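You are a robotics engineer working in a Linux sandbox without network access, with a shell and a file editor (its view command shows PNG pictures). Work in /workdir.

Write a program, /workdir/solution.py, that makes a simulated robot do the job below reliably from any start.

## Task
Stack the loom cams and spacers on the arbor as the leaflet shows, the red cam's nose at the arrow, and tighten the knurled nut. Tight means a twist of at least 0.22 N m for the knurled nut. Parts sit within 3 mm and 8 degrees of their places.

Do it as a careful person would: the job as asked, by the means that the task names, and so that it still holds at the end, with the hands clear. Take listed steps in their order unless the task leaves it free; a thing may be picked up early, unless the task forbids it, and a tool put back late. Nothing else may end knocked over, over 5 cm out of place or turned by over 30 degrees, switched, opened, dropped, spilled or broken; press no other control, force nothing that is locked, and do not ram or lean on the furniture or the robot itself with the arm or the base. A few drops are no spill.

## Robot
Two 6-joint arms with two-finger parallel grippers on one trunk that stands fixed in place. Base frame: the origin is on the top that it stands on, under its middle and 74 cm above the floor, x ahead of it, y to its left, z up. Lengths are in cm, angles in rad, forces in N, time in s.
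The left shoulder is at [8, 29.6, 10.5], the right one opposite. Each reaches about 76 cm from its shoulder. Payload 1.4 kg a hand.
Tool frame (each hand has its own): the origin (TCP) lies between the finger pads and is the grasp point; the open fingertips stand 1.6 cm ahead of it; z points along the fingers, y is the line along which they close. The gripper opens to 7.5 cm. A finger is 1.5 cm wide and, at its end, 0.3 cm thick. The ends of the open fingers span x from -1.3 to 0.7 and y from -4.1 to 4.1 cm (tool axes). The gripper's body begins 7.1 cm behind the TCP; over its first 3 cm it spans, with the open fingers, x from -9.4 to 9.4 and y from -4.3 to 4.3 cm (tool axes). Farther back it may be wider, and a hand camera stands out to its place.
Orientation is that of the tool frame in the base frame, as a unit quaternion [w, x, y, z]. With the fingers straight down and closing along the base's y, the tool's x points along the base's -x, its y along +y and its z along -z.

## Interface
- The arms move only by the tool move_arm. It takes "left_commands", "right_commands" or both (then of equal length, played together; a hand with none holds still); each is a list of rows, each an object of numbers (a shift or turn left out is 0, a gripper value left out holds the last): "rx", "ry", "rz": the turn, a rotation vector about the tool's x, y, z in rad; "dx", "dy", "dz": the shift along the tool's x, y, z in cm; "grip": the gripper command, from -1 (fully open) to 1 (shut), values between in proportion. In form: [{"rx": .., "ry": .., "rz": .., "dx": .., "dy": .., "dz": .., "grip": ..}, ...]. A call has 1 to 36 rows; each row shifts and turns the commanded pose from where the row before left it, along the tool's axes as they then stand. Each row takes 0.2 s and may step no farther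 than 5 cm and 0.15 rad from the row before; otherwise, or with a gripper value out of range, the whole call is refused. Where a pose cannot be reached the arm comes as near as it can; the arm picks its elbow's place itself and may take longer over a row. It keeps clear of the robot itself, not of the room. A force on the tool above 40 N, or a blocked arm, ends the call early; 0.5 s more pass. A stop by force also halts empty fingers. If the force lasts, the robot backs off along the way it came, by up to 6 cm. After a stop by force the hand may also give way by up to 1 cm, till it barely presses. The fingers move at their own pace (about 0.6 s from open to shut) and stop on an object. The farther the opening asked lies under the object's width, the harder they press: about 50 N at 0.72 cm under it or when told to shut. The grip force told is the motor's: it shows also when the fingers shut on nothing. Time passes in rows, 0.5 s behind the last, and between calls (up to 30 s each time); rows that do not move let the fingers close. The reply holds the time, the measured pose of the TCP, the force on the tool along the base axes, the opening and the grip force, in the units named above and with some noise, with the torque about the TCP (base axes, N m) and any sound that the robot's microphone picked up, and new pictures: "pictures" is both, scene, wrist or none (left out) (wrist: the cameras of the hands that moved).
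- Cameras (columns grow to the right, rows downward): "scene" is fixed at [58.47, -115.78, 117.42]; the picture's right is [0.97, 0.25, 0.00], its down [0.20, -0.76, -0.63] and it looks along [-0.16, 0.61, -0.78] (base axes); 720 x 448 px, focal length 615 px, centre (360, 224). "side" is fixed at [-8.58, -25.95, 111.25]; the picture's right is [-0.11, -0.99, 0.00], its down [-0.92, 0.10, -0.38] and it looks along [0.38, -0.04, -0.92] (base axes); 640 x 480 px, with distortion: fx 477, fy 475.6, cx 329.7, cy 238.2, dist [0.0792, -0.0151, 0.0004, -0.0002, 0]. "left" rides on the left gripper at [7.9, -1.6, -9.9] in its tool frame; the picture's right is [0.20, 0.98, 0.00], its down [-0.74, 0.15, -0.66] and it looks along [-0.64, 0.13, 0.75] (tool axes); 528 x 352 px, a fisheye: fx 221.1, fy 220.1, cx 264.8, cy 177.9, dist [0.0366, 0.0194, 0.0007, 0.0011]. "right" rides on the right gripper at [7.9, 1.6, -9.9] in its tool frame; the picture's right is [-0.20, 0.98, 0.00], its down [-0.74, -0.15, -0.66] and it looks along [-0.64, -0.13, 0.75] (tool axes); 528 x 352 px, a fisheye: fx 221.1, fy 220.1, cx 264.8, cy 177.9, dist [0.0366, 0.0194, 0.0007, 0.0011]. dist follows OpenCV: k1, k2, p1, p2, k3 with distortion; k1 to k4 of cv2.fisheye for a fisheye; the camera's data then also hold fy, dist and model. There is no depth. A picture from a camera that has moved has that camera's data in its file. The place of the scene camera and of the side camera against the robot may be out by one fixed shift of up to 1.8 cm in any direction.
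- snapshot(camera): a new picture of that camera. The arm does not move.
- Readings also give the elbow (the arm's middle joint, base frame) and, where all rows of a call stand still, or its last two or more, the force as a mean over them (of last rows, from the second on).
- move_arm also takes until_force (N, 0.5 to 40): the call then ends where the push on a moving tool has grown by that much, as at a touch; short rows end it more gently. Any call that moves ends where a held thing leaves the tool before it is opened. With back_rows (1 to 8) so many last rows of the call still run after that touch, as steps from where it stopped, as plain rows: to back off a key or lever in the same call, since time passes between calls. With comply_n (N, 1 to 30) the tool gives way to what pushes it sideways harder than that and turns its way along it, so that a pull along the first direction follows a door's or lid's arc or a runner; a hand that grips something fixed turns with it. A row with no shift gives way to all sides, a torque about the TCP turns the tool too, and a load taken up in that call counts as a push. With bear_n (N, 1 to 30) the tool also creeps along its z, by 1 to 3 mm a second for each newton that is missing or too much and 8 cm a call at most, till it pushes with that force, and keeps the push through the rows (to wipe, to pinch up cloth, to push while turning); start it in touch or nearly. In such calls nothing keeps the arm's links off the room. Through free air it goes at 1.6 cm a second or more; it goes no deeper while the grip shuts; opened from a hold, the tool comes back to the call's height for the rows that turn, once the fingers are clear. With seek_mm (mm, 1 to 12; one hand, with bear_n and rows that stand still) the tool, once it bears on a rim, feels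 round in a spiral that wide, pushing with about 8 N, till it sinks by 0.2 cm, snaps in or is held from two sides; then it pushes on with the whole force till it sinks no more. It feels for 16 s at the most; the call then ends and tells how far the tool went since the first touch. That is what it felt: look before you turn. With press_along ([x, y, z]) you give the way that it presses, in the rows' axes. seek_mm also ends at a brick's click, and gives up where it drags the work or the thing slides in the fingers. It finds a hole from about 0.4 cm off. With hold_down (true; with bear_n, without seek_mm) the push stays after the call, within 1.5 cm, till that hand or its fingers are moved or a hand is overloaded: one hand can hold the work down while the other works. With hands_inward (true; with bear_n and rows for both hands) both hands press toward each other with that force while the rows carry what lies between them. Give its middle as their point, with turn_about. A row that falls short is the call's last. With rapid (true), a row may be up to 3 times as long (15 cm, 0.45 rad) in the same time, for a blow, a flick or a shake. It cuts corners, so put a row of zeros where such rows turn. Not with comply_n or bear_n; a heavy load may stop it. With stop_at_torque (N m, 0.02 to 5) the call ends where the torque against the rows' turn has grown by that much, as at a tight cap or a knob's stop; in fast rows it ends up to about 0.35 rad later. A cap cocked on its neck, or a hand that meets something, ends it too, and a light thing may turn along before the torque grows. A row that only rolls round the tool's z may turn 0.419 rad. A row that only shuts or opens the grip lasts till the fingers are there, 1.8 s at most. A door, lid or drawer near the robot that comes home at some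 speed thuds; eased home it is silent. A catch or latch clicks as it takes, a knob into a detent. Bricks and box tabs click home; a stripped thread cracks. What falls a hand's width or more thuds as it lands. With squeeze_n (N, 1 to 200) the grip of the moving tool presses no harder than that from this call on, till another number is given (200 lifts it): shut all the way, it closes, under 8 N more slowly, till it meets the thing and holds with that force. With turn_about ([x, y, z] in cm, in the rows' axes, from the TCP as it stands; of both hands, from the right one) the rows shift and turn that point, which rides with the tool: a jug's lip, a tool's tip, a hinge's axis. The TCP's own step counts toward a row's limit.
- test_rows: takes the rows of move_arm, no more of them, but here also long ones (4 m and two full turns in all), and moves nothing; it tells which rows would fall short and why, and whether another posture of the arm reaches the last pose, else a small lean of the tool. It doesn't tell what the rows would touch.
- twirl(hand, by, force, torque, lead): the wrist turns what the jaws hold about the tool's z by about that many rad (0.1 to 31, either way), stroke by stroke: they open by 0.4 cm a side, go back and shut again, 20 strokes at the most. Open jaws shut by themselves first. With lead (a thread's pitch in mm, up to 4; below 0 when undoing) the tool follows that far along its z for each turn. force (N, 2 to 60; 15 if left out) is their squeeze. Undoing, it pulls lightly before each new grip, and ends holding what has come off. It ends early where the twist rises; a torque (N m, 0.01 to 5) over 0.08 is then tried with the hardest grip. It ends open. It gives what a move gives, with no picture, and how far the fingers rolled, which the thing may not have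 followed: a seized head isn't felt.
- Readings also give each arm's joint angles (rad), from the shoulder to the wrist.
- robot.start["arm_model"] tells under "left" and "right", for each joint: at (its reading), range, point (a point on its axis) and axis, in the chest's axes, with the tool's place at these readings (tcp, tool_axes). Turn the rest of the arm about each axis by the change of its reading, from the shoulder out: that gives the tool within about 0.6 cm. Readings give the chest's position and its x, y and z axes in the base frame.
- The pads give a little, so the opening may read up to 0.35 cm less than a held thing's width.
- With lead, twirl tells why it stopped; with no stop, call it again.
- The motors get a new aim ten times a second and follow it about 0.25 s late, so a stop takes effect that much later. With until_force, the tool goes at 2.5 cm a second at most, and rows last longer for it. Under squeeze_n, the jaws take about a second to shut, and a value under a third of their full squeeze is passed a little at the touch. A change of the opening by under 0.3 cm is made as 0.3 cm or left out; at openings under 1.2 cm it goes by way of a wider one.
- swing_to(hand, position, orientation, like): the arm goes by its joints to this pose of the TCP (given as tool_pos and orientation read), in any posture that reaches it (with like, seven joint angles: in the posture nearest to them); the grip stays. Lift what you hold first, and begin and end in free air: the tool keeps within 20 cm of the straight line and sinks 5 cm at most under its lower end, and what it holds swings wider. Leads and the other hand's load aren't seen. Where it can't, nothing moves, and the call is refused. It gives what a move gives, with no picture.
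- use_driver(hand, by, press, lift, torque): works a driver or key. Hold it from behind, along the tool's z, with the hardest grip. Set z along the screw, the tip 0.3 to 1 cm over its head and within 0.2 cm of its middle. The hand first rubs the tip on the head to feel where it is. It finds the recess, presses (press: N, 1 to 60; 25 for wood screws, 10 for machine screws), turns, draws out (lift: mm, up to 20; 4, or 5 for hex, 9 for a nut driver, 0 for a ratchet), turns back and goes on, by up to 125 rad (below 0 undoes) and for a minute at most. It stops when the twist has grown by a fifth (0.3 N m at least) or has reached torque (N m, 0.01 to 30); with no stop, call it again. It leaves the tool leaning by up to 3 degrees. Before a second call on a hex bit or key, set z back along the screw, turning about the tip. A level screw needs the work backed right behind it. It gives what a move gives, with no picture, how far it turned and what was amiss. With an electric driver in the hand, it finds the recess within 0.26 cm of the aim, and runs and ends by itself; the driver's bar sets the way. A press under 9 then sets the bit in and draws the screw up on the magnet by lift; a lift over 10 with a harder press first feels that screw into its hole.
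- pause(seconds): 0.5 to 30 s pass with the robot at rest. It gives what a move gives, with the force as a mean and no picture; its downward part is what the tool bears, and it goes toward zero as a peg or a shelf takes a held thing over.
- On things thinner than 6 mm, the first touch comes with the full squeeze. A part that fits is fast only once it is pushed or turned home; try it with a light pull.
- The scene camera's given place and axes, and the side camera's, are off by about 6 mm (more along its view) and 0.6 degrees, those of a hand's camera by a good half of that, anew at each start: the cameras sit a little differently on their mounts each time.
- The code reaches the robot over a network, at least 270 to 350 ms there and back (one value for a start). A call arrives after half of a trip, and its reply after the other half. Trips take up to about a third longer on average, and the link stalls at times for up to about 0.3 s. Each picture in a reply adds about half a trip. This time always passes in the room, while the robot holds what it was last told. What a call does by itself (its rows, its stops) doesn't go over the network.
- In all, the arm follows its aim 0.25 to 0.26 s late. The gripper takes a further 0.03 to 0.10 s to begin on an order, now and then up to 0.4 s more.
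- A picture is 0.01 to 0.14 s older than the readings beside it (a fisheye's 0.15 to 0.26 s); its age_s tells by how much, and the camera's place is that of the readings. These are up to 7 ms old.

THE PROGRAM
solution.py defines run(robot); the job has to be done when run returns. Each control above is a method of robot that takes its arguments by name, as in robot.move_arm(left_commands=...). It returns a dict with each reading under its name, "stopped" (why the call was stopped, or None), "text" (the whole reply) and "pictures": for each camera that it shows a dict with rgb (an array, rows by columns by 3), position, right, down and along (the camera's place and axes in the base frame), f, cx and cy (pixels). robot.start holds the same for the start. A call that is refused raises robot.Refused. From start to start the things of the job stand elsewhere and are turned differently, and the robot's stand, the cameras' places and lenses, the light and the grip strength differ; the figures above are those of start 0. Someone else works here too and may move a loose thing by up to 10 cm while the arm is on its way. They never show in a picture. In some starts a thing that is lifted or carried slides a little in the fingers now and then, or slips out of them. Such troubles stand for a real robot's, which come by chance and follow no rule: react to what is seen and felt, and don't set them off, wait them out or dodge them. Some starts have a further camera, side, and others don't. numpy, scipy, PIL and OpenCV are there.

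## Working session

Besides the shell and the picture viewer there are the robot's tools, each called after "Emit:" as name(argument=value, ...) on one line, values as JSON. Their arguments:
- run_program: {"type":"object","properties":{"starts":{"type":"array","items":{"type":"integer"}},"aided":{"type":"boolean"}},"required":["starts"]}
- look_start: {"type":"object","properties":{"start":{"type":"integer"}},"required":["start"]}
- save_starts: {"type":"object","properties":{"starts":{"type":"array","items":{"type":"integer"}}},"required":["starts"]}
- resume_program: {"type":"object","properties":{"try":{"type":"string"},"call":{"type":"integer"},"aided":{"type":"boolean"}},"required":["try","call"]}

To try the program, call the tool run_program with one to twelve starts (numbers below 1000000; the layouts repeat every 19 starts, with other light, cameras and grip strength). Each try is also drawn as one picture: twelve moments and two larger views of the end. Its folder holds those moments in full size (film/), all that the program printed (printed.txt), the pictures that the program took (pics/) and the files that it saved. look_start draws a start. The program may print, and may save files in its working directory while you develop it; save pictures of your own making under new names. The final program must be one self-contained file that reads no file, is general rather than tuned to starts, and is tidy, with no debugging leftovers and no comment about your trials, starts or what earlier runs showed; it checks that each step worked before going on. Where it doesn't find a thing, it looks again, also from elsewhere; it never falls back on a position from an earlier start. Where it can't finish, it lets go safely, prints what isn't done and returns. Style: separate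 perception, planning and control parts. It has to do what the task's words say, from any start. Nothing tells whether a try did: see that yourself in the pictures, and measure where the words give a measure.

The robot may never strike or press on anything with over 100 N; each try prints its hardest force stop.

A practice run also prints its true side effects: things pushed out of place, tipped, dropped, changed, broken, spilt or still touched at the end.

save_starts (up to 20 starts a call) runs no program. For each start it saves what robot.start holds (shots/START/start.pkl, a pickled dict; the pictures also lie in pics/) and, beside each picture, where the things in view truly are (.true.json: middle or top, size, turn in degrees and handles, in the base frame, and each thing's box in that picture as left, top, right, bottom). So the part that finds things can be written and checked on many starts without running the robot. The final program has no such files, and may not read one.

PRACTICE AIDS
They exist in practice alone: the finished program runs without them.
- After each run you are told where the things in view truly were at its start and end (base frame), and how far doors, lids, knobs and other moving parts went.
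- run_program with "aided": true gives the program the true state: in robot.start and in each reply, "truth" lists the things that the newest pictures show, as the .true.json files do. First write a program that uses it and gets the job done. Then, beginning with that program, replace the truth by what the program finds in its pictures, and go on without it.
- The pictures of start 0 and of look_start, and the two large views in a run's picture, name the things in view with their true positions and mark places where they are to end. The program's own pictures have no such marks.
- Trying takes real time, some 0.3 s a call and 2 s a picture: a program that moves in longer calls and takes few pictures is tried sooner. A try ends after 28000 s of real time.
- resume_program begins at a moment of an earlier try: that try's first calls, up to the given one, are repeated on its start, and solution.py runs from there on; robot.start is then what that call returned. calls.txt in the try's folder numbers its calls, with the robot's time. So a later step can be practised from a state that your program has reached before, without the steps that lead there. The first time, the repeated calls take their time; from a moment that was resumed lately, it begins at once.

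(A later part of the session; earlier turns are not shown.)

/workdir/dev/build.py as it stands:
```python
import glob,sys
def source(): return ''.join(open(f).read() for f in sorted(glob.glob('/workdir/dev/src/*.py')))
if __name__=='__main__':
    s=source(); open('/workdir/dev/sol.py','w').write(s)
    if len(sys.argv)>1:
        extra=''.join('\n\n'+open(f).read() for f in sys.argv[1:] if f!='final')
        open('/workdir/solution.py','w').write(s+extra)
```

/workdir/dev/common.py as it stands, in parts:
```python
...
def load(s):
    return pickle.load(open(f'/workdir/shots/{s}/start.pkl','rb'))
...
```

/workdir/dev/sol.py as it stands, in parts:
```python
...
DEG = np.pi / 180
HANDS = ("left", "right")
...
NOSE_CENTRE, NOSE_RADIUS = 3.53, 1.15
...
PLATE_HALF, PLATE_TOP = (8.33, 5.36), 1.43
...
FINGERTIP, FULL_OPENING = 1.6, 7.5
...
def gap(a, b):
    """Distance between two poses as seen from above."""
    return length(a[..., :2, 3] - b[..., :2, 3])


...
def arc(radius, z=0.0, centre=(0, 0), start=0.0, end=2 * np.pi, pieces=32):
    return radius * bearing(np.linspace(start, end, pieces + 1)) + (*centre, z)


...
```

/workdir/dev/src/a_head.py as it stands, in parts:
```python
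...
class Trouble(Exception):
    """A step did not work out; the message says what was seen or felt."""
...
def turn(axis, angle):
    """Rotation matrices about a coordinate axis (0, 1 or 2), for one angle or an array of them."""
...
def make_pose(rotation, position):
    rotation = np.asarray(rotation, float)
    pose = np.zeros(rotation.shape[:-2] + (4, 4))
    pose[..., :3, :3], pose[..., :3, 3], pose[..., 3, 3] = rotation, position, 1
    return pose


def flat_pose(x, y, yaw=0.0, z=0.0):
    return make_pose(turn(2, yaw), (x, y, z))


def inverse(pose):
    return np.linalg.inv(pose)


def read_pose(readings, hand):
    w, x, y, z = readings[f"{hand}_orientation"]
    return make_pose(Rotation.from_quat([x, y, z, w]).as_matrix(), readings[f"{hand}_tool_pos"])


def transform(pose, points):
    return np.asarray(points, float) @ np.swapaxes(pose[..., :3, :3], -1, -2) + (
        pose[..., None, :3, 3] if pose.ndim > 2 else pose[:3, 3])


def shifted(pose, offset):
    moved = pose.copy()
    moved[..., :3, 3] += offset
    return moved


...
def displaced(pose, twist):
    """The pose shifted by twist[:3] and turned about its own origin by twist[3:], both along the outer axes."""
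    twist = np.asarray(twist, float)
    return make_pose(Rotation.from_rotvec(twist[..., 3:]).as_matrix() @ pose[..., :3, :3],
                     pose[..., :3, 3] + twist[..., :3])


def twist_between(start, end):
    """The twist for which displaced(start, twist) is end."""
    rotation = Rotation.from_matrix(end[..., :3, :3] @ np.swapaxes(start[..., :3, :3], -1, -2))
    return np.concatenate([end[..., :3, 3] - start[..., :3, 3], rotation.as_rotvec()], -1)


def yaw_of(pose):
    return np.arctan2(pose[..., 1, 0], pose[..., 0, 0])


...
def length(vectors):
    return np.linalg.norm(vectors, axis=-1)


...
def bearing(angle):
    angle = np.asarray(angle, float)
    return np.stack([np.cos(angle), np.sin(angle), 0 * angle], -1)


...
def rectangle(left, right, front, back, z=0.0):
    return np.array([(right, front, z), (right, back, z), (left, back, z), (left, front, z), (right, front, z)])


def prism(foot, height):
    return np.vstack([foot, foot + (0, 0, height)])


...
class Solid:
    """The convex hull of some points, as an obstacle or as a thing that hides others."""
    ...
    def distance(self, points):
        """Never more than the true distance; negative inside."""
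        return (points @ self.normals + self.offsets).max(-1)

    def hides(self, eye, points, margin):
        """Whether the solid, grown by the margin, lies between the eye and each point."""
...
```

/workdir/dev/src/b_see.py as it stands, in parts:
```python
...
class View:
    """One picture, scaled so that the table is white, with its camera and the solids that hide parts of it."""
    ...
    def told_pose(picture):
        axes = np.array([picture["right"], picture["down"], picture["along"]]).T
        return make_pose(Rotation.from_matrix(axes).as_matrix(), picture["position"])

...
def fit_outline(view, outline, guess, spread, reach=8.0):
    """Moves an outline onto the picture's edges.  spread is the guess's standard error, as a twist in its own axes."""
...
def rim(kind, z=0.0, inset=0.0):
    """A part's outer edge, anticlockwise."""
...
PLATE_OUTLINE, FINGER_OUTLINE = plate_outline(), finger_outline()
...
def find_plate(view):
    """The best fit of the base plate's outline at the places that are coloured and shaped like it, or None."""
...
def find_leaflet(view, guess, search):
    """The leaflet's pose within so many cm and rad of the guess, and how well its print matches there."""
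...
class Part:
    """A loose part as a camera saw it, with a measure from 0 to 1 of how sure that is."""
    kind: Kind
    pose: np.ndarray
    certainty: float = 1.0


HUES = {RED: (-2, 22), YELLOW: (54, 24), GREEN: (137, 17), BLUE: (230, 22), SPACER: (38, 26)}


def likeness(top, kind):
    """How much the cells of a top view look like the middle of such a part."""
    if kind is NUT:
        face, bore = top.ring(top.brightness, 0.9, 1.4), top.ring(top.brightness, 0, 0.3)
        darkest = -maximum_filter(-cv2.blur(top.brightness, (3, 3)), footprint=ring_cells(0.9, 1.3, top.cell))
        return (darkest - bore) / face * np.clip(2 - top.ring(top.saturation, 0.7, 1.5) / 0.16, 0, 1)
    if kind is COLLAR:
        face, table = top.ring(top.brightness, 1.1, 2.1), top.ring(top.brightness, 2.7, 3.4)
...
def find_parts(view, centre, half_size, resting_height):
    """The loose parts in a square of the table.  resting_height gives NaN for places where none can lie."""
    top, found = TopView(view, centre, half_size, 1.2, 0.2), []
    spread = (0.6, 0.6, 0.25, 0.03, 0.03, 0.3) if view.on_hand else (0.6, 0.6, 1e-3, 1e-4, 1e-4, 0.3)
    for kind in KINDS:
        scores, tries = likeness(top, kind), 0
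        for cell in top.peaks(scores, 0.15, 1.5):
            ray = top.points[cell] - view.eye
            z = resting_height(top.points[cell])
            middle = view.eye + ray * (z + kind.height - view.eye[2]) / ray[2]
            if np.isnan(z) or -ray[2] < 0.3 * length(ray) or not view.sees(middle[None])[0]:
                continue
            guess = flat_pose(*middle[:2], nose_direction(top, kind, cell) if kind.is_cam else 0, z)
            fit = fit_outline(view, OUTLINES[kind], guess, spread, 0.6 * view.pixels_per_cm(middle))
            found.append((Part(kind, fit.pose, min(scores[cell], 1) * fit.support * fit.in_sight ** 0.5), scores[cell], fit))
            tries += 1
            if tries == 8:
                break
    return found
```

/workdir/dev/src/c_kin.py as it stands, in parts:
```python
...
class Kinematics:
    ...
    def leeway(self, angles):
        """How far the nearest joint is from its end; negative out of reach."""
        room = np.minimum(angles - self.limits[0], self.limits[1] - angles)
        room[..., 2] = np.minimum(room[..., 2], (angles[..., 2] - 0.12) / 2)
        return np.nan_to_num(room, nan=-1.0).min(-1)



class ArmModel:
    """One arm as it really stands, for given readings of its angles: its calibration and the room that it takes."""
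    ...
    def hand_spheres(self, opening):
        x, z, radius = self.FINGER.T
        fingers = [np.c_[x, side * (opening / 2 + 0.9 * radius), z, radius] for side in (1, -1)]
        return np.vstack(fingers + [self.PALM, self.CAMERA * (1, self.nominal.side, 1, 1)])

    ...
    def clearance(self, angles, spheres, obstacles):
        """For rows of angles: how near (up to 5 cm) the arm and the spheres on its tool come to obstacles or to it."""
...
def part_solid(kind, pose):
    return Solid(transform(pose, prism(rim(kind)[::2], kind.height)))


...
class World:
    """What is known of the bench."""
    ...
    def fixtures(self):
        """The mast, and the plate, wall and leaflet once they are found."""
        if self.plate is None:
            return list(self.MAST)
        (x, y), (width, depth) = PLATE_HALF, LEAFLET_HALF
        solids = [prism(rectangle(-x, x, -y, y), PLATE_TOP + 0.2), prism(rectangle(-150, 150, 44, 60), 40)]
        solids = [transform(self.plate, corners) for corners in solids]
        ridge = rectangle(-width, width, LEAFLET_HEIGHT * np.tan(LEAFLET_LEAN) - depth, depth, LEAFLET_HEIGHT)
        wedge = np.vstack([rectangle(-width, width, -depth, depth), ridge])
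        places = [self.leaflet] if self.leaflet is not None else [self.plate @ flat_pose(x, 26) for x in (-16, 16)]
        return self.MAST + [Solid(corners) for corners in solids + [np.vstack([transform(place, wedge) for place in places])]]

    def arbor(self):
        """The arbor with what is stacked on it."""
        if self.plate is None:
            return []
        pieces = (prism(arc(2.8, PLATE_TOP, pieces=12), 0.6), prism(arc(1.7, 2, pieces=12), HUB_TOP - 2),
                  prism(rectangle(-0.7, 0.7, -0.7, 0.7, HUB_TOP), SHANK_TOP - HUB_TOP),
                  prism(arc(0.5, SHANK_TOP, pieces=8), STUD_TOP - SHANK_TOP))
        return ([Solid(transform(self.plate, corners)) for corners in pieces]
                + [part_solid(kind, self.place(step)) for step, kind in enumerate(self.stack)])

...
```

View /workdir/v/a.png

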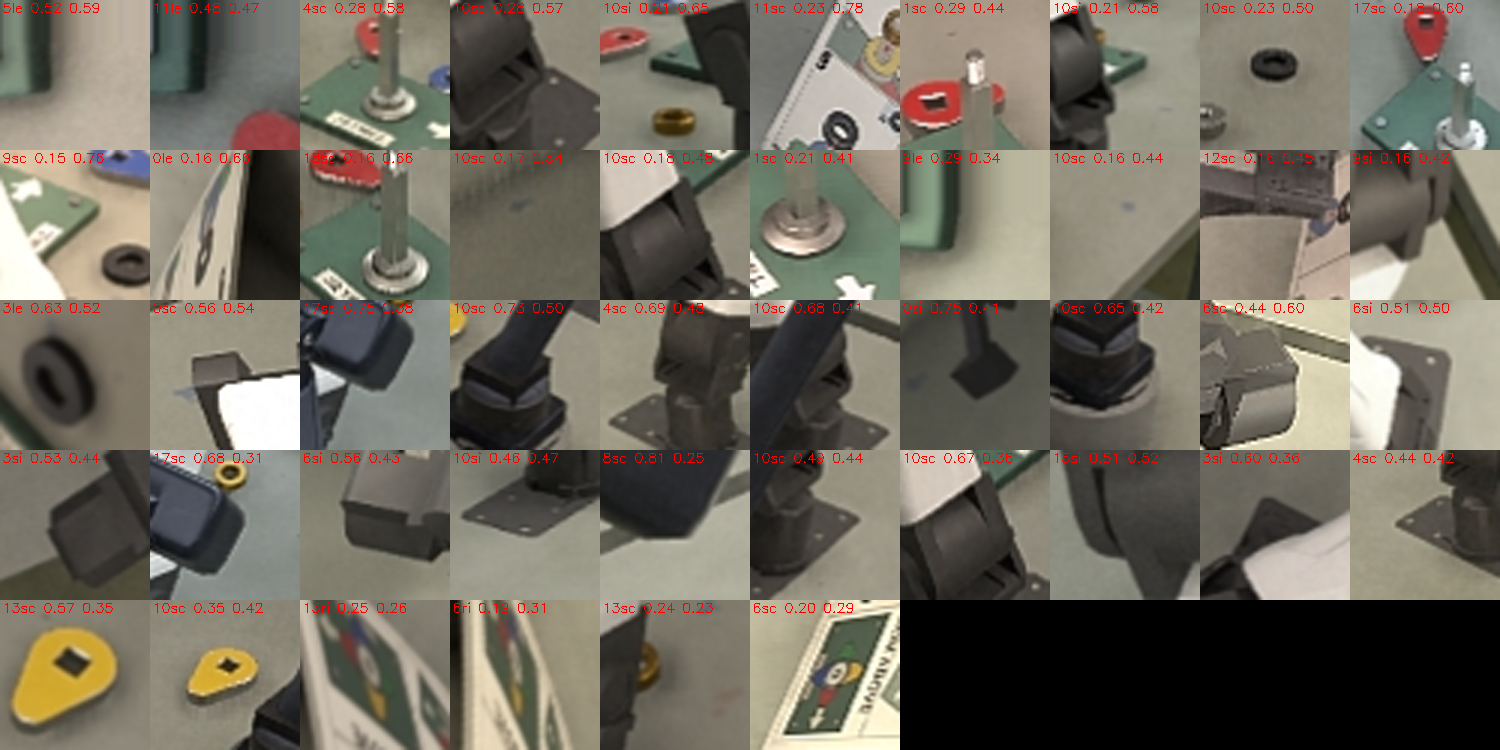

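```bash
cd /workdir; export OMP_NUM_THREADS=1 OPENBLAS_NUM_THREADS=1
python - <<'E'
p='dev/src/b_see.py'; s=open(p).read()
s=s.replace('''            found.append((Part(kind, fit.pose, min(scores[cell], 1) * fit.support * fit.in_sight ** 0.5), scores[cell], fit))
            tries += 1
            if tries == 8:
                break
    return found
''','''            found.append(Part(kind, fit.pose, min(scores[cell], 1) * fit.support * fit.in_sight ** 0.5,
                              view.on_hand and length(middle - view.eye) < CLOSE_RANGE))
            tries += 1
            if tries == 6:
                break
    kept = []
    for part in sorted(found, key=lambda part: -part.certainty * (1.5 if part.kind.is_cam else 1)):
        if part.certainty > 0.2 and not any(part.overlaps(other) for other in kept):
            kept.append(part)
    return kept
''').replace('''    certainty: float = 1.0

''','''    certainty: float = 1.0
    seen_closely: bool = False

    def discs(self):
        """The middles of its round body and of a cam's nose."""
        return transform(self.pose, [(0, 0, 0), (NOSE_CENTRE * self.kind.is_cam, 0, 0)])[:, :2]

    def overlaps(self, other):
        return length(self.discs()[:, None] - other.discs()).min() < 2.0


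CLOSE_RANGE = 30
''').replace("CLOSE_RANGE = 30\n\nHUES","CLOSE_RANGE = 30\nHUES")
open(p,'w').write(s)
p='dev/src/c_kin.py'; s=open(p).read()
s=s.replace('''        solids = [prism(rectangle(-x, x, -y, y), PLATE_TOP + 0.2), prism(rectangle(-150, 150, 44, 60), 40)]
        solids = [transform(self.plate, corners) for corners in solids]
''','''        solids = [transform(self.plate, prism(rectangle(-x, x, -y, y), PLATE_TOP + 0.2)),
                  transform(self.plate, prism(rectangle(-150, 150, 44, 60), 40))]
''').replace('''    def arbor(self):
''','''    def next_benches(self):
        """The room over the benches to either side, where other people's work stands."""
        sides = () if self.plate is None else ((-150, -70), (70, 150))
        return [Solid(transform(self.plate, prism(rectangle(*side, -34, 48), 27))) for side in sides]

    def loose(self, without=None):
        return [part_solid(part.kind, part.pose) for part in self.parts if part is not without and part.certainty > 0.35]

    def arbor(self):
''')
open(p,'w').write(s)
E
cat > dev/src/d_plan.py <<'E'


LEEWAY = 0.045  # what a joint keeps in hand for its play
JOINT_SWEEP = np.array([40, 35, 30, 22, 18, 12])  # about how far the hand moves for a rad of each joint


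def hand_down(yaw, pitch):
    """Fingers down with the camera behind the bearing yaw, then pitched: above zero the camera rises."""
    return turn(2, yaw) @ np.diag([-1.0, 1, -1]) @ turn(1, pitch)


def backed(tool, distance):
    return tool @ flat_pose(0, 0, 0, -distance)


def part_spheres(kind, in_tool):
    """Spheres round a held part, in the tool's frame."""
    radius = kind.height / 2 + 0.1
    centres = rim(kind, kind.height / 2, radius - 0.1)[::4]
    return np.c_[transform(in_tool, centres), np.full(len(centres), radius)]


def plan_path(model, start, goal, spheres, obstacles, rng, margin=2.0):
    """Corners of a path in joint space that keeps the margin, save near ends that are closer than that themselves."""
    end_rooms = model.clearance(np.array([start, goal]), spheres, obstacles)

    def clear(angles):
        needed = [room - 0.15 + 0.15 * length((angles - end) * JOINT_SWEEP) for room, end in zip(end_rooms, (start, goal))]
        return model.clearance(angles, spheres, obstacles) > np.minimum(np.minimum(*needed), margin)

    def joined(a, b):
        return clear(np.linspace(a, b, 2 + int(length((b - a) * JOINT_SWEEP) / 1.0))).all()

    if joined(start, goal):
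        return np.array([start, goal])
    exits = model.angles(np.array([shifted(model.tool(end), step) for end in (start, goal)
                                   for step in rng.normal(0, 3, (25, 3)) + (0, 0, 4)]))
    for scatter in (0.25, 0.45, 0.8):
        share = rng.uniform(-0.1, 1.1, (600, 1)).clip(0, 1)
        nodes = start + share * (goal - start) + scatter * rng.normal(0, (0.7, 1, 1, 1, 0.3, 1), (600, 6))
        nodes = np.vstack([exits, nodes])
        nodes = nodes[model.nominal.leeway(nodes) > LEEWAY]
        nodes = np.vstack([start, goal, nodes[clear(nodes)][:130]])
        costs, tested = length((nodes[:, None] - nodes) * JOINT_SWEEP) + 6, set()
        for _ in range(500):
            before, route = dijkstra(costs, indices=1, return_predecessors=True)[1], [0]
            if before[0] < 0:
                break
            while route[-1] != 1:
                route.append(before[route[-1]])
            for a, b in zip(route, route[1:]):
                if (a, b) not in tested and not joined(nodes[a], nodes[b]):
                    costs[a, b] = costs[b, a] = np.inf
                    break
                tested.add((a, b))
            else:
                return nodes[route]
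    raise Trouble(f"there is no free way for the {model.hand} arm")


def plan_look(model, now, target, distance, spheres, obstacles, rng):
    """A cost and angles at which a hand's camera has a free, steep view of the target; None if there are none."""
    count = 1500
    rotations = hand_down(rng.uniform(-np.pi, np.pi, count), rng.uniform(-50, 25, count) * DEG)
    aside, stretch = rng.uniform(12, 26, count) * DEG, rng.uniform(1, 1.5, count)
    sight = np.c_[-np.sin(aside), np.full(count, 0.1 * model.nominal.side), np.cos(aside)]
    in_tool = model.mount[:3, 3] + sight * (distance * stretch)[:, None]
    tools = make_pose(rotations, target - np.einsum("nij,nj->ni", rotations, in_tool))
    angles, eyes = model.angles(tools), (tools @ model.mount)[:, :3, 3]
    slant = np.arccos((eyes - target)[:, 2] / length(eyes - target))
    costs = 4 * slant ** 2 + 2 * (stretch - 1) + length((angles - now) * JOINT_SWEEP) / 60
    usable = np.flatnonzero(model.nominal.leeway(angles) > 2 * LEEWAY)
    usable = usable[model.clearance(angles[usable], spheres, obstacles) > 2.5]
    spots = target + arc(2.0, pieces=6)
    for i in usable[np.argsort(costs[usable])]:
        if not any(solid.hides(eyes[i], spots, 0).any() for solid in obstacles if solid.distance(spots).min() > 0):
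            return costs[i], angles[i]
    return None


def plan_rest(model, now, spheres, obstacles, plate):
    """Angles at which an arm stands drawn in, well above the table and turned away from the plate."""
    azimuths = np.arange(-100, 101, 10) * DEG
    angles = model.angles(make_pose(hand_down(azimuths, -25 * DEG), model.nominal.base * (1, 1, 0) + 25 * bearing(azimuths) + (0, 0, 22)))
    costs = abs(azimuths - now[0]) - np.minimum(gap(model.tool(angles), plate), 45) / 3
    return angles[(costs - 5 * model.clearance(angles, spheres, obstacles)).argmin()]
E
cat > dev/src/e_ctl.py <<'E'


# ======================================================================================================================
# CONTROL
# ======================================================================================================================

class Arm:
    """Drives one soft arm.

    Friction holds each joint anywhere within some play about its command.  The rows take up that play whenever a
    joint turns back, and what error is left is read and made good by further calls.
    """

    def __init__(self, robot, hand):
        self.robot, self.hand, self.model = robot, hand, ArmModel(robot.start, hand)
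        self.play = np.array([0.006, 0.015, 0.014, 0.011, 0.011, 0.014])
        self.slack = np.zeros(6)  # where in its play each joint's command stands, from -1 to 1
        self.load = None  # the held Part, with its pose in the tool's frame
        self.read(robot.start)
        self.aim = self.angles

    def read(self, reply):
        self.angles = self.model.nominal.angles(read_pose(reply, self.hand))
        self.opening, self.squeeze = reply[f"{self.hand}_gripper_width"], reply[f"{self.hand}_gripper_force"]
        return reply

    @property
    def tool(self):
        return self.model.tool(self.angles)

    def spheres(self):
        held = [part_spheres(self.load.kind, self.load.pose)] if self.load else []
        return np.vstack([self.model.hand_spheres(self.opening)] + held)

    def solids(self):
        held = [part_solid(self.load.kind, self.tool @ self.load.pose)] if self.load else []
        return self.model.solids(self.angles, self.opening) + held

    def send(self, rows, **options):
        return self.read(self.robot.move_arm(**{f"{self.hand}_commands": rows}, **options))

    def rows(self, path):
        """The rows that lead from the aim through a path of angles, and the slack at their end."""
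        slacks = [self.slack]
        for step in np.diff(np.vstack([self.aim, path]), axis=0):
            slacks.append(np.clip(slacks[-1] + step / 0.001, -1, 1))
        poses = self.model.nominal.tool(np.vstack([self.aim, path]) + self.play * slacks)
        steps = twist_between(np.eye(4), inverse(poses[:-1]) @ poses[1:])
        return [dict(zip(("dx", "dy", "dz", "rx", "ry", "rz"), map(float, step))) for step in steps], slacks[-1]

    def follow(self, path):
        """Plays a path of angles, one a row, and waits for the arm to come to rest."""
        path = np.vstack([path, path[-1]])
        for piece in np.array_split(path, -(-len(path) // 36)):
            rows, slack = self.rows(piece)
            reply = self.send(rows)
            if reply["stopped"] or "out of reach" in reply["text"]:
                self.aim, self.slack = self.angles, np.zeros(6)
                raise Trouble(f"the {self.hand} arm stopped short: {reply['stopped'] or 'out of reach'}")
            self.aim, self.slack = piece[-1], slack

    def swing(self, corners, pace=2.6):
        """The path from the aim by way of corners in joint space, easing into and out of each leg."""
        legs = []
        for a, b in zip([self.aim, *corners], corners):
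            count = 1 + int(max(length((b - a) * JOINT_SWEEP) / pace, abs(b - a).sum() / 0.09) + 1.5 * min(1, abs(b - a).max() / 0.1))
            ramp = np.minimum(np.minimum(np.arange(count), np.arange(count)[::-1]) + 1, 2.5).cumsum()
            legs.append(a + np.outer(ramp / ramp[-1], b - a))
        return np.vstack(legs)

    def line(self, tool, pace=0.6):
        """The path from the aim straight to a pose of the tool."""
        start = self.model.tool(self.aim)
        twist = twist_between(start, tool)
        count = 1 + int(max(length(twist[:3]) / pace, length(twist[3:]) / 0.06))
        return self.within_reach(self.model.angles(displaced(start, np.outer(np.arange(1, count + 1) / count, twist))))

    def within_reach(self, angles):
        if np.isnan(angles).any() or self.model.nominal.leeway(angles).min() < -0.03:
            raise Trouble(f"the {self.hand} arm cannot reach where it should")
        low, high = self.model.nominal.limits
        return np.clip(angles, low + 0.03, high - 0.03)

    def reach(self, tool, tolerance=0.15, calls=4, pace=0.6):
        """Goes straight to a pose in free air, and corrects till the readings agree with it."""
        goal = self.within_reach(self.model.angles(tool))
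        for _ in range(calls):
            miss = twist_between(self.tool, self.model.tool(goal))
            if length(miss[:3]) < tolerance and length(miss[3:]) < tolerance / 6:
                return
            self.aim, before, slack = self.angles, self.angles, self.slack
            self.follow(self.line(self.model.tool(goal), pace))
            self.learn_play(goal - before, self.angles - before, self.slack - slack)

    def learn_play(self, asked, made, slack_change):
        moved, turned_back = made * np.sign(asked) > 0.001, (abs(slack_change) > 1.5) & (abs(asked) < 0.08)
        self.play = np.clip(self.play + 0.3 * turned_back * np.sign(asked) * (asked - made), 0.002, 0.03)
        self.slack = self.slack * np.where(~moved & (abs(asked) > 0.002), 0.75, 1)

    def set_opening(self, opening):
        self.send([{"grip": float(np.clip(1 - 2 * opening / FULL_OPENING, -1, 1))}, {"dx": 0.0}])
E
cat > dev/src/f_job.py <<'E'


class Cell:
    """The two arms, the cameras and what they have shown of the bench."""

    def __init__(self, robot):
        self.robot, self.world, self.rng = robot, World(), np.random.default_rng(0)
        self.arms = [Arm(robot, hand) for hand in HANDS]
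        self.fixed_cameras = [name for name in robot.start["pictures"] if name not in HANDS]

    def other(self, arm):
        return self.arms[arm is self.arms[0]]

    def obstacles(self, arm, without=None):
        world = self.world
        return [world.TABLE] + world.fixtures() + world.next_benches() + world.arbor() + world.loose(without) + self.other(arm).solids()

    def view(self, camera, picture=None):
        picture = picture or self.robot.snapshot(camera=camera)["pictures"][camera]
        occluders = self.world.MAST + self.world.arbor()[2:] + [solid for arm in self.arms for solid in arm.solids()]
        if camera not in HANDS:
            return View(picture, View.told_pose(picture), occluders, (25, 0))
        arm = self.arms[HANDS.index(camera)]
        return View(picture, arm.tool @ arm.model.mount, occluders, arm.tool[:3, 3])

    def travel(self, arm, goal):
        corners = plan_path(arm.model, arm.angles, goal, arm.spheres(), self.obstacles(arm), self.rng)
        arm.aim = arm.angles
        arm.follow(arm.swing(corners[1:]))
E
cat > dev/rec.py <<'E'
import pickle, time, traceback
np.set_printoptions(precision=2, suppress=True, linewidth=200)
class Recorder:
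    def __init__(s, robot):
        s.robot=robot; s.start=robot.start; s.Refused=robot.Refused; s.log=[('start',{},robot.start)]; s.notes=[]
    def __getattr__(s, name):
        def call(**k):
            r=getattr(s.robot,name)(**k); s.log.append((name,k,r)); return r
        return call
    def note(s,*a): s.notes.append((len(s.log)-1,*a))
    def save(s): pickle.dump((s.log,s.notes),open('log.pkl','wb'))
E
cat > dev/e1.py <<'E'
def run(robot):
    R=Recorder(robot)
    try: survey(R)
    except Exception: print(traceback.format_exc()[-900:])
    R.save()
def survey(R):
    C=Cell(R); W=C.world
    V={c:C.view(c,p) for c,p in R.start['pictures'].items()}
    for a in C.arms:
        v=V[a.hand]; v.occluders=[]; f=fit_outline(v,FINGER_OUTLINE,a.tool,(.3,.3,.3,.006,.006,.006),12); a.model.mount=inverse(f.pose)@v.pose; R.note('mount',a.hand,a.model.mount,f.support)
    F=[find_plate(V[c]) for c in C.fixed_cameras]; f=max([f for f in F if f],key=lambda f:f.support*f.in_sight**.5); W.plate=flat_pose(*f.pose[:2,3],yaw_of(f.pose))
    W.leaflet=max([find_leaflet(V[c],W.plate@flat_pose(0,31),(22,10,16*DEG)) for c in C.fixed_cameras],key=lambda x:x[1])[0]
    for a in C.arms: C.travel(a,plan_rest(a.model,a.angles,a.spheres(),C.obstacles(a),W.plate))
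    for c in C.fixed_cameras: R.note('fixed',c,C.view(c).pose)
    parts=[np.array(t['centre']) for t in R.start['truth'] if 'leaflet' not in t['name']] if 'truth' in R.start else []
    nut=[np.array(t['centre']) for t in R.start['truth'] if t['name'] in('knurled nut','thrust collar')]
    errs=[]
    for a in C.arms:
        d=length(W.plate[:2,3]-a.model.nominal.base[:2]); n=7 if d<38 else 3
        T=[(W.plate[:3,3]+(0,0,3.5)+np.r_[C.rng.normal(0,4,2),0],24) for i in range(n)]+[(p+(0,0,1),17) for p in parts if length(p[:2]-a.model.nominal.base[:2])<length(p[:2]-C.other(a).model.nominal.base[:2])][:3]+[(p+(0,0,1),17) for p in nut if length(p[:2]-a.model.nominal.base[:2])<length(p[:2]-C.other(a).model.nominal.base[:2])]
        for i,(t,dist) in enumerate(T):
            now=a.angles.copy(); now[5]=C.rng.uniform(-2.5,2.5); now[5]*=1 if i<n else 0
            L=plan_look(a.model,now,t,dist,a.spheres(),C.obstacles(a),C.rng)
            if L is None: print('no look',a.hand,t); continue
            try:
                C.travel(a,L[1]); e0=twist_between(a.tool,a.model.tool(L[1])); k=len(R.log)
                if i%3==0:
                    a.reach(a.model.tool(L[1])); 
                    g=shifted(a.tool,C.rng.normal(0,.3,3)); k=len(R.log); a.reach(g,.07,6); errs.append((len(R.log)-k,round(length(twist_between(a.tool,g)[:3]),2)))
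            except Trouble as e: print(e)
            C.view(a.hand); R.note('view',a.hand,a.angles,a.slack,t,e0)
        C.travel(a,plan_rest(a.model,a.angles,a.spheres(),C.obstacles(a),W.plate)); print(a.play*1000)
    print([(n,float(e)) for n,e in errs],'t',R.log[-1][2]['t']); R.note('plate',W.plate,W.leaflet)
E
python dev/build.py dev/rec.py dev/e1.py; python -c "import solution"
```

```text
(no output)
```

Emit:
run_program(starts=[1], aided=true)

```text
start 1: the program ran to its end; ended at 231 s after 84 calls; force stops 0; side effects: none; picture: runs/007_start1/film.png
truly, at the start (base frame, cm): loom cam middle [25.7, 24.8, 0.6], turned -15.0 degrees; cam spacer middle [17.6, 27.0, 0.6], turned -36.0 degrees; loom cam middle [9.2, -8.9, 0.6], turned 89.0 degrees; cam spacer middle [33.6, 45.1, 0.6], turned 157.0 degrees; loom cam middle [23.1, 51.7, 0.6], turned -130.0 degrees; cam spacer middle [4.6, 8.3, 0.6], turned 155.0 degrees; loom cam middle [24.4, -0.9, 0.6], turned 77.0 degrees; thrust collar middle [33.1, 4.4, 0.5], turned -1.0 degrees; knurled nut middle [37.1, -11.2, 0.9], turned 157.0 degrees; cam leaflet middle [54.6, 15.2, 13.3], turned -95.0 degrees
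truly, at the end (base frame, cm): loom cam middle [25.7, 24.8, 0.6], turned -15.0 degrees; cam spacer middle [17.6, 27.0, 0.6], turned -36.0 degrees; loom cam middle [9.2, -8.9, 0.6], turned 89.0 degrees; cam spacer middle [33.6, 45.1, 0.6], turned 157.0 degrees; loom cam middle [23.1, 51.7, 0.6], turned -130.0 degrees; cam spacer middle [4.6, 8.3, 0.6], turned 155.0 degrees; loom cam middle [24.4, -0.9, 0.6], turned 77.0 degrees; thrust collar middle [33.1, 4.4, 0.5], turned -1.0 degrees; knurled nut middle [37.1, -11.2, 0.9], turned 157.0 degrees
[ 4.34 15.52 17.76 11.98 14.5  10.29]
[ 3.51 16.16 15.62 11.03 12.93 12.13]
[(2, 0.04), (5, 0.06), (3, 0.06), (2, 0.05), (6, 0.12), (2, 0.04), (5, 0.06)] t 231.1
```

Emit:
run_program(starts=[0,3,6,8,12,13,15,17,18,4], aided=true)

```text
start 0: the program ran to its end; ended at 215 s after 85 calls; force stops 0; side effects: none; picture: runs/008_start0/film.png
truly, at the start (base frame, cm): loom cam middle [31.9, -8.1, 0.6], turned 159.0 degrees; cam spacer middle [14.4, -23.7, 0.6], turned -11.0 degrees; loom cam middle [41.2, -61.2, 0.6], turned -150.0 degrees; cam spacer middle [30.6, 6.9, 0.6], turned 32.0 degrees; loom cam middle [15.4, -8.0, 0.6], turned -93.0 degrees; cam spacer middle [27.5, -41.7, 0.6], turned -22.0 degrees; loom cam middle [52.4, -32.3, 0.6], turned 149.0 degrees; thrust collar middle [67.6, -38.6, 0.5], turned -156.0 degrees; knurled nut middle [62.8, -45.4, 0.9], turned 67.0 degrees; cam leaflet middle [61.1, -5.9, 13.3], turned -41.0 degrees
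truly, at the end (base frame, cm): loom cam middle [24.5, -2.2, 0.6], turned 159.0 degrees; cam spacer middle [14.4, -23.7, 0.6], turned -11.0 degrees; loom cam middle [41.2, -61.2, 0.6], turned -150.0 degrees; cam spacer middle [30.6, 6.9, 0.6], turned 32.0 degrees; loom cam middle [15.4, -8.0, 0.6], turned -93.0 degrees; cam spacer middle [27.5, -41.7, 0.6], turned -22.0 degrees; loom cam middle [52.4, -32.3, 0.6], turned 149.0 degrees; thrust collar middle [67.6, -38.6, 0.5], turned -156.0 degrees; knurled nut middle [62.8, -45.4, 0.9], turned 67.0 degrees; fabric microscope focus knob middle [72.6, 28.5, 28.0], turned to 0.9 degrees (shut 0.0, open 280.0); cam leaflet middle [61.1, -5.9, 13.3], turned -41.0 degrees
truly, parts that move: fabric microscope focus knob turns from 0 (shut) to 280 (open) degrees: 0.9 at the start, 0.9 to 0.9 on the way, 0.9 at the end
[ 6.06 29.67  3.83 17.78 11.49 12.43]
[ 6.31 17.71 15.9   8.54 14.39 14.82]
[(6, 0.44), (4, 0.02), (6, 0.09), (1, 0.06), (6, 0.33), (3, 0.05)] t 215.2

start 3: the program ran to its end; ended at 165 s after 70 calls; force stops 0; side effects: none; picture: runs/008_start3/film.png
truly, at the start (base frame, cm): loom cam middle [47.5, 24.0, 0.6], turned 19.0 degrees; cam spacer middle [25.4, 42.2, 0.6], turned -144.0 degrees; loom cam middle [20.7, -9.9, 0.6], turned -125.0 degrees; cam spacer middle [47.5, 40.3, 0.6], turned 166.0 degrees; loom cam middle [44.1, 55.8, 0.6], turned -123.0 degrees; cam spacer middle [29.6, 9.1, 0.6], turned 140.0 degrees; loom cam middle [23.2, 14.4, 0.6], turned 50.0 degrees; thrust collar middle [26.0, 31.2, 0.5], turned -166.0 degrees; knurled nut middle [23.2, -22.0, 0.9], turned -33.0 degrees
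truly, at the end (base frame, cm): loom cam middle [47.5, 24.0, 0.6], turned 19.0 degrees; cam spacer middle [25.4, 42.2, 0.6], turned -144.0 degrees; loom cam middle [20.7, -9.9, 0.6], turned -125.0 degrees; cam spacer middle [47.5, 40.3, 0.6], turned 166.0 degrees; loom cam middle [44.1, 55.8, 0.6], turned -123.0 degrees; cam spacer middle [29.6, 9.1, 0.6], turned 140.0 degrees; loom cam middle [23.2, 14.4, 0.6], turned 50.0 degrees; thrust collar middle [26.0, 31.2, 0.5], turned -166.0 degrees; knurled nut middle [23.2, -22.0, 0.9], turned -33.0 degrees
[ 2.19 13.75 12.81 10.02 11.57 10.94]
no look right [35.9  23.24  3.5 ]
[ 4.64 16.46 16.22 14.67 12.73 13.71]
[(1, 0.03), (1, 0.06), (4, 0.04), (6, 0.15), (5, 0.06)] t 164.8

start 6: the program ran to its end; ended at 193 s after 82 calls; force stops 0; side effects: none; picture: runs/008_start6/film.png
truly, at the start (base frame, cm): loom cam middle [45.9, 28.2, 0.6], turned -161.0 degrees; cam spacer middle [32.2, 35.9, 0.6], turned -102.0 degrees; loom cam middle [6.4, 13.1, 0.6], turned -85.0 degrees; cam spacer middle [60.3, 32.3, 0.6], turned -121.0 degrees; loom cam middle [44.1, 43.8, 0.6], turned -168.0 degrees; cam spacer middle [15.6, 31.6, 0.6], turned 102.0 degrees; loom cam middle [37.3, 8.6, 0.6], turned 65.0 degrees; thrust collar middle [6.0, -10.7, 0.5], turned 131.0 degrees; knurled nut middle [17.4, 3.4, 0.9], turned 118.0 degrees; cam leaflet middle [50.5, -3.7, 13.3], turned -138.0 degrees
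truly, at the end (base frame, cm): loom cam middle [45.9, 28.2, 0.6], turned -161.0 degrees; cam spacer middle [32.2, 35.9, 0.6], turned -102.0 degrees; loom cam middle [6.4, 13.1, 0.6], turned -85.0 degrees; cam spacer middle [60.3, 32.3, 0.6], turned -121.0 degrees; loom cam middle [44.1, 43.8, 0.6], turned -168.0 degrees; cam spacer middle [15.6, 31.6, 0.6], turned 102.0 degrees; loom cam middle [37.3, 8.6, 0.6], turned 65.0 degrees; thrust collar middle [6.0, -10.7, 0.5], turned 131.0 degrees; knurled nut middle [17.4, 3.4, 0.9], turned 118.0 degrees; cam leaflet middle [50.5, -3.7, 13.3], turned -138.0 degrees
[ 2.59 15.14 14.81 11.89 13.31 13.27]
[ 4.86 16.23  7.66 11.7  11.   14.61]
[(5, 0.05), (6, 0.16), (3, 0.06), (2, 0.03), (6, 0.14), (3, 0.02)] t 192.6

start 8: the program ran to its end; ended at 256 s after 98 calls; force stops 0; side effects: none; picture: runs/008_start8/film.png
truly, at the start (base frame, cm): loom cam middle [34.0, 39.2, 0.6], turned -105.0 degrees; cam spacer middle [24.4, 33.6, 0.6], turned -119.0 degrees; loom cam middle [8.5, -13.4, 0.6], turned 7.0 degrees; cam spacer middle [37.7, 53.6, 0.6], turned -133.0 degrees; loom cam middle [12.9, 50.1, 0.6], turned -63.0 degrees; cam spacer middle [22.7, 7.2, 0.6], turned -135.0 degrees; loom cam middle [42.1, 9.4, 0.6], turned 129.0 degrees; thrust collar middle [37.6, -10.2, 0.5], turned 153.0 degrees; knurled nut middle [28.9, -14.9, 0.9], turned -61.0 degrees; cam leaflet middle [59.9, 24.6, 13.3], turned -93.0 degrees
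truly, at the end (base frame, cm): loom cam middle [34.0, 39.2, 0.6], turned -105.0 degrees; cam spacer middle [24.4, 33.6, 0.6], turned -119.0 degrees; loom cam middle [8.5, -13.4, 0.6], turned 7.0 degrees; cam spacer middle [37.7, 53.6, 0.6], turned -133.0 degrees; loom cam middle [12.9, 50.1, 0.6], turned -63.0 degrees; cam spacer middle [22.7, 7.2, 0.6], turned -135.0 degrees; loom cam middle [42.1, 9.4, 0.6], turned 129.0 degrees; thrust collar middle [37.6, -10.2, 0.5], turned 153.0 degrees; knurled nut middle [28.9, -14.9, 0.9], turned -61.0 degrees
[ 5.26  7.64 12.15  9.   16.39 10.52]
[ 5.15 21.97 15.52 10.94 11.98 12.72]
[(6, 0.09), (4, 0.06), (5, 0.06), (6, 0.09), (6, 0.17), (2, 0.05), (6, 0.11)] t 255.8

start 12: the program ran to its end; ended at 241 s after 91 calls; force stops 0; side effects: none; picture: runs/008_start12/film.png
truly, at the start (base frame, cm): loom cam middle [22.3, 31.0, 0.6], turned 84.0 degrees; cam spacer middle [35.6, 39.9, 0.6], turned -139.0 degrees; loom cam middle [25.2, -8.0, 0.6], turned 63.0 degrees; cam spacer middle [40.9, 47.0, 0.6], turned -176.0 degrees; loom cam middle [22.2, 50.9, 0.6], turned 19.0 degrees; cam spacer middle [19.4, 3.2, 0.6], turned -115.0 degrees; loom cam middle [42.2, -0.2, 0.6], turned 149.0 degrees; thrust collar middle [36.9, 25.8, 0.5], turned -1.0 degrees; knurled nut middle [37.9, -13.4, 0.9], turned 151.0 degrees; cam leaflet middle [59.7, 18.6, 13.3], turned -95.0 degrees
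truly, at the end (base frame, cm): loom cam middle [22.3, 31.0, 0.6], turned 84.0 degrees; cam spacer middle [35.6, 39.9, 0.6], turned -139.0 degrees; loom cam middle [25.2, -8.0, 0.6], turned 63.0 degrees; cam spacer middle [40.9, 47.0, 0.6], turned -176.0 degrees; loom cam middle [22.2, 50.9, 0.6], turned 19.0 degrees; cam spacer middle [19.4, 3.2, 0.6], turned -115.0 degrees; loom cam middle [42.2, -0.2, 0.6], turned 149.0 degrees; thrust collar middle [36.9, 25.8, 0.5], turned -1.0 degrees; knurled nut middle [37.9, -13.4, 0.9], turned 151.0 degrees
[ 3.99 12.09 14.34 10.97 11.59  9.7 ]
[ 2.36 21.64 10.52 14.48  9.96 12.51]
[(3, 0.07), (6, 0.18), (3, 0.05), (6, 0.12), (6, 0.44), (3, 0.06), (3, 0.04)] t 240.5

start 13: the program ran to its end; ended at 221 s after 83 calls; force stops 0; side effects: none; picture: runs/008_start13/film.png
truly, at the start (base frame, cm): loom cam middle [47.8, 27.1, 0.6], turned -5.0 degrees; cam spacer middle [29.9, 32.4, 0.6], turned 68.0 degrees; loom cam middle [18.1, 1.5, 0.6], turned 168.0 degrees; cam spacer middle [56.1, 36.5, 0.6], turned 153.0 degrees; loom cam middle [33.2, 50.7, 0.6], turned 125.0 degrees; cam spacer middle [17.0, 32.4, 0.6], turned 152.0 degrees; loom cam middle [40.2, 15.0, 0.6], turned 24.0 degrees; thrust collar middle [-0.5, 13.8, 0.5], turned -28.0 degrees; knurled nut middle [18.8, -12.8, 0.9], turned -132.0 degrees; cam leaflet middle [54.5, 3.4, 13.3], turned -131.0 degrees
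truly, at the end (base frame, cm): loom cam middle [47.8, 27.1, 0.6], turned -5.0 degrees; cam spacer middle [29.9, 32.4, 0.6], turned 68.0 degrees; loom cam middle [18.1, 1.5, 0.6], turned 168.0 degrees; cam spacer middle [56.1, 36.5, 0.6], turned 153.0 degrees; loom cam middle [33.2, 50.7, 0.6], turned 125.0 degrees; cam spacer middle [17.0, 32.4, 0.6], turned 152.0 degrees; loom cam middle [40.2, 15.0, 0.6], turned 24.0 degrees; thrust collar middle [-0.5, 13.8, 0.5], turned -28.0 degrees; knurled nut middle [18.8, -12.8, 0.9], turned -132.0 degrees; cam leaflet middle [54.5, 3.4, 13.3], turned -131.0 degrees
[ 6.29  7.89 12.7  11.77 11.56 12.12]
[ 6.18 21.67  6.98 15.43 10.4  11.34]
[(3, 0.06), (6, 0.12), (6, 0.14), (6, 0.18), (3, 0.06), (6, 0.08)] t 221.2

start 15: the program ran to its end; ended at 241 s after 95 calls; force stops 0; side effects: none; picture: runs/008_start15/film.png
truly, at the start (base frame, cm): loom cam middle [37.2, 20.5, 0.6], turned -113.0 degrees; cam spacer middle [18.7, 11.8, 0.6], turned -71.0 degrees; loom cam middle [20.7, -14.0, 0.6], turned -15.0 degrees; cam spacer middle [42.0, 29.6, 0.6], turned -169.0 degrees; loom cam middle [25.2, 31.1, 0.6], turned -73.0 degrees; cam spacer middle [11.7, 2.6, 0.6], turned -112.0 degrees; loom cam middle [42.0, -3.5, 0.6], turned -130.0 degrees; thrust collar middle [30.8, -28.1, 0.5], turned -40.0 degrees; knurled nut middle [36.0, -16.3, 0.9], turned -144.0 degrees; cam leaflet middle [59.1, 12.5, 13.3], turned -87.0 degrees
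truly, at the end (base frame, cm): loom cam middle [37.2, 20.5, 0.6], turned -113.0 degrees; cam spacer middle [18.7, 11.8, 0.6], turned -71.0 degrees; loom cam middle [20.7, -14.0, 0.6], turned -15.0 degrees; cam spacer middle [42.0, 29.6, 0.6], turned -169.0 degrees; loom cam middle [25.2, 31.1, 0.6], turned -73.0 degrees; cam spacer middle [11.7, 2.6, 0.6], turned -112.0 degrees; loom cam middle [42.0, -3.5, 0.6], turned -130.0 degrees; thrust collar middle [30.8, -28.1, 0.5], turned -40.0 degrees; knurled nut middle [36.0, -16.3, 0.9], turned -144.0 degrees
[ 2.28  8.17 16.99 10.3  14.5   9.46]
[ 4.46 19.56 12.24 11.3   9.21 14.32]
[(3, 0.05), (6, 0.18), (6, 0.09), (6, 0.23), (6, 0.12), (2, 0.05), (6, 0.06)] t 241.0

start 17: the program ran to its end; ended at 260 s after 104 calls; force stops 0; side effects: none; picture: runs/008_start17/film.png
truly, at the start (base frame, cm): loom cam middle [29.7, 20.6, 0.6], turned -135.0 degrees; cam spacer middle [11.4, 14.0, 0.6], turned -11.0 degrees; loom cam middle [14.8, -17.4, 0.6], turned -8.0 degrees; cam spacer middle [30.3, 38.2, 0.6], turned -44.0 degrees; loom cam middle [25.5, 49.6, 0.6], turned 154.0 degrees; cam spacer middle [23.0, -15.7, 0.6], turned 156.0 degrees; loom cam middle [30.8, -0.1, 0.6], turned -120.0 degrees; thrust collar middle [33.1, 8.4, 0.5], turned -170.0 degrees; knurled nut middle [44.4, -24.1, 0.9], turned -122.0 degrees; cam leaflet middle [53.8, 8.6, 13.3], turned -97.0 degrees
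truly, at the end (base frame, cm): loom cam middle [29.7, 20.6, 0.6], turned -135.0 degrees; cam spacer middle [11.4, 14.0, 0.6], turned -11.0 degrees; loom cam middle [14.8, -17.4, 0.6], turned -8.0 degrees; cam spacer middle [30.3, 38.2, 0.6], turned -44.0 degrees; loom cam middle [25.5, 49.6, 0.6], turned 154.0 degrees; cam spacer middle [23.0, -15.7, 0.6], turned 156.0 degrees; loom cam middle [30.8, -0.1, 0.6], turned -120.0 degrees; thrust collar middle [33.1, 8.4, 0.5], turned -170.0 degrees; knurled nut middle [44.4, -24.1, 0.9], turned -122.0 degrees
[ 5.48 10.95 15.74 10.33 12.77 13.  ]
[ 3.78 22.65 14.63  9.44 10.78 13.22]
[(6, 0.18), (4, 0.05), (3, 0.05), (6, 0.06), (6, 0.17), (6, 0.07), (6, 0.22)] t 259.6

start 18: the program ran to its end; ended at 232 s after 81 calls; force stops 0; side effects: none; picture: runs/008_start18/film.png
truly, at the start (base frame, cm): loom cam middle [32.4, 16.7, 0.6], turned -75.0 degrees; cam spacer middle [25.1, 16.4, 0.6], turned 114.0 degrees; loom cam middle [6.0, -11.3, 0.6], turned 72.0 degrees; cam spacer middle [28.3, 39.3, 0.6], turned 72.0 degrees; loom cam middle [28.8, 27.2, 0.6], turned 78.0 degrees; cam spacer middle [28.7, -21.9, 0.6], turned -148.0 degrees; loom cam middle [36.6, -12.7, 0.6], turned 32.0 degrees; thrust collar middle [39.9, -3.9, 0.5], turned -35.0 degrees; knurled nut middle [36.9, -22.5, 0.9], turned -130.0 degrees; cam leaflet middle [57.7, -8.2, 13.3], turned -88.0 degrees
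truly, at the end (base frame, cm): loom cam middle [32.4, 16.7, 0.6], turned -75.0 degrees; cam spacer middle [25.1, 16.4, 0.6], turned 114.0 degrees; loom cam middle [6.0, -11.3, 0.6], turned 72.0 degrees; cam spacer middle [28.3, 39.3, 0.6], turned 72.0 degrees; loom cam middle [28.8, 27.2, 0.6], turned 78.0 degrees; cam spacer middle [22.4, -23.6, 0.6], turned -142.0 degrees; loom cam middle [36.6, -12.7, 0.6], turned 32.0 degrees; thrust collar middle [39.9, -3.9, 0.5], turned -35.0 degrees; knurled nut middle [36.9, -22.5, 0.9], turned -130.0 degrees
[ 3.64 16.03 15.72 11.1  11.   15.52]
[ 4.05 20.2  12.04 12.75 12.21 10.59]
[(3, 0.03), (4, 0.07), (1, 0.06), (2, 0.01), (6, 0.1), (2, 0.07), (6, 0.37)] t 232.0

start 4: the program ran to its end; ended at 300 s after 110 calls; force stops 0; side effects: none; picture: runs/008_start4/film.png
truly, at the start (base frame, cm): loom cam middle [31.8, 12.9, 0.6], turned -145.0 degrees; cam spacer middle [0.8, 8.9, 0.6], turned 9.0 degrees; loom cam middle [26.9, -27.5, 0.6], turned 126.0 degrees; cam spacer middle [28.7, 30.2, 0.6], turned -46.0 degrees; loom cam middle [27.2, 41.7, 0.6], turned -73.0 degrees; cam spacer middle [4.9, -15.4, 0.6], turned -170.0 degrees; loom cam middle [30.2, 1.1, 0.6], turned -78.0 degrees; thrust collar middle [36.0, -9.7, 0.5], turned -43.0 degrees; knurled nut middle [40.1, -32.5, 0.9], turned -72.0 degrees; cam leaflet middle [54.0, 14.7, 13.3], turned -96.0 degrees
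truly, at the end (base frame, cm): loom cam middle [31.8, 12.9, 0.6], turned -145.0 degrees; cam spacer middle [0.8, 8.9, 0.6], turned 9.0 degrees; loom cam middle [26.9, -27.5, 0.6], turned 126.0 degrees; cam spacer middle [28.7, 30.2, 0.6], turned -46.0 degrees; loom cam middle [27.2, 41.7, 0.6], turned -73.0 degrees; cam spacer middle [4.9, -15.4, 0.6], turned -170.0 degrees; loom cam middle [30.2, 1.1, 0.6], turned -78.0 degrees; thrust collar middle [36.0, -9.7, 0.5], turned -43.0 degrees; knurled nut middle [40.1, -32.5, 0.9], turned -72.0 degrees
[ 4.64  8.08 14.87 13.27 11.02 11.56]
no look right [23.13  4.02  3.5 ]
[ 5.41 18.26 14.66 11.72 12.3  12.18]
[(5, 0.05), (6, 0.04), (5, 0.04), (3, 0.05), (6, 0.79), (3, 0.04), (6, 0.1), (3, 0.02)] t 299.9
```

```bash
ls /workdir/runs
```

```text
002_start5
003_start5
004_start5
005_start5
006_start5
007_start1
008_start0
008_start12
008_start13
008_start15
008_start17
008_start18
008_start3
008_start4
008_start6
008_start8
```

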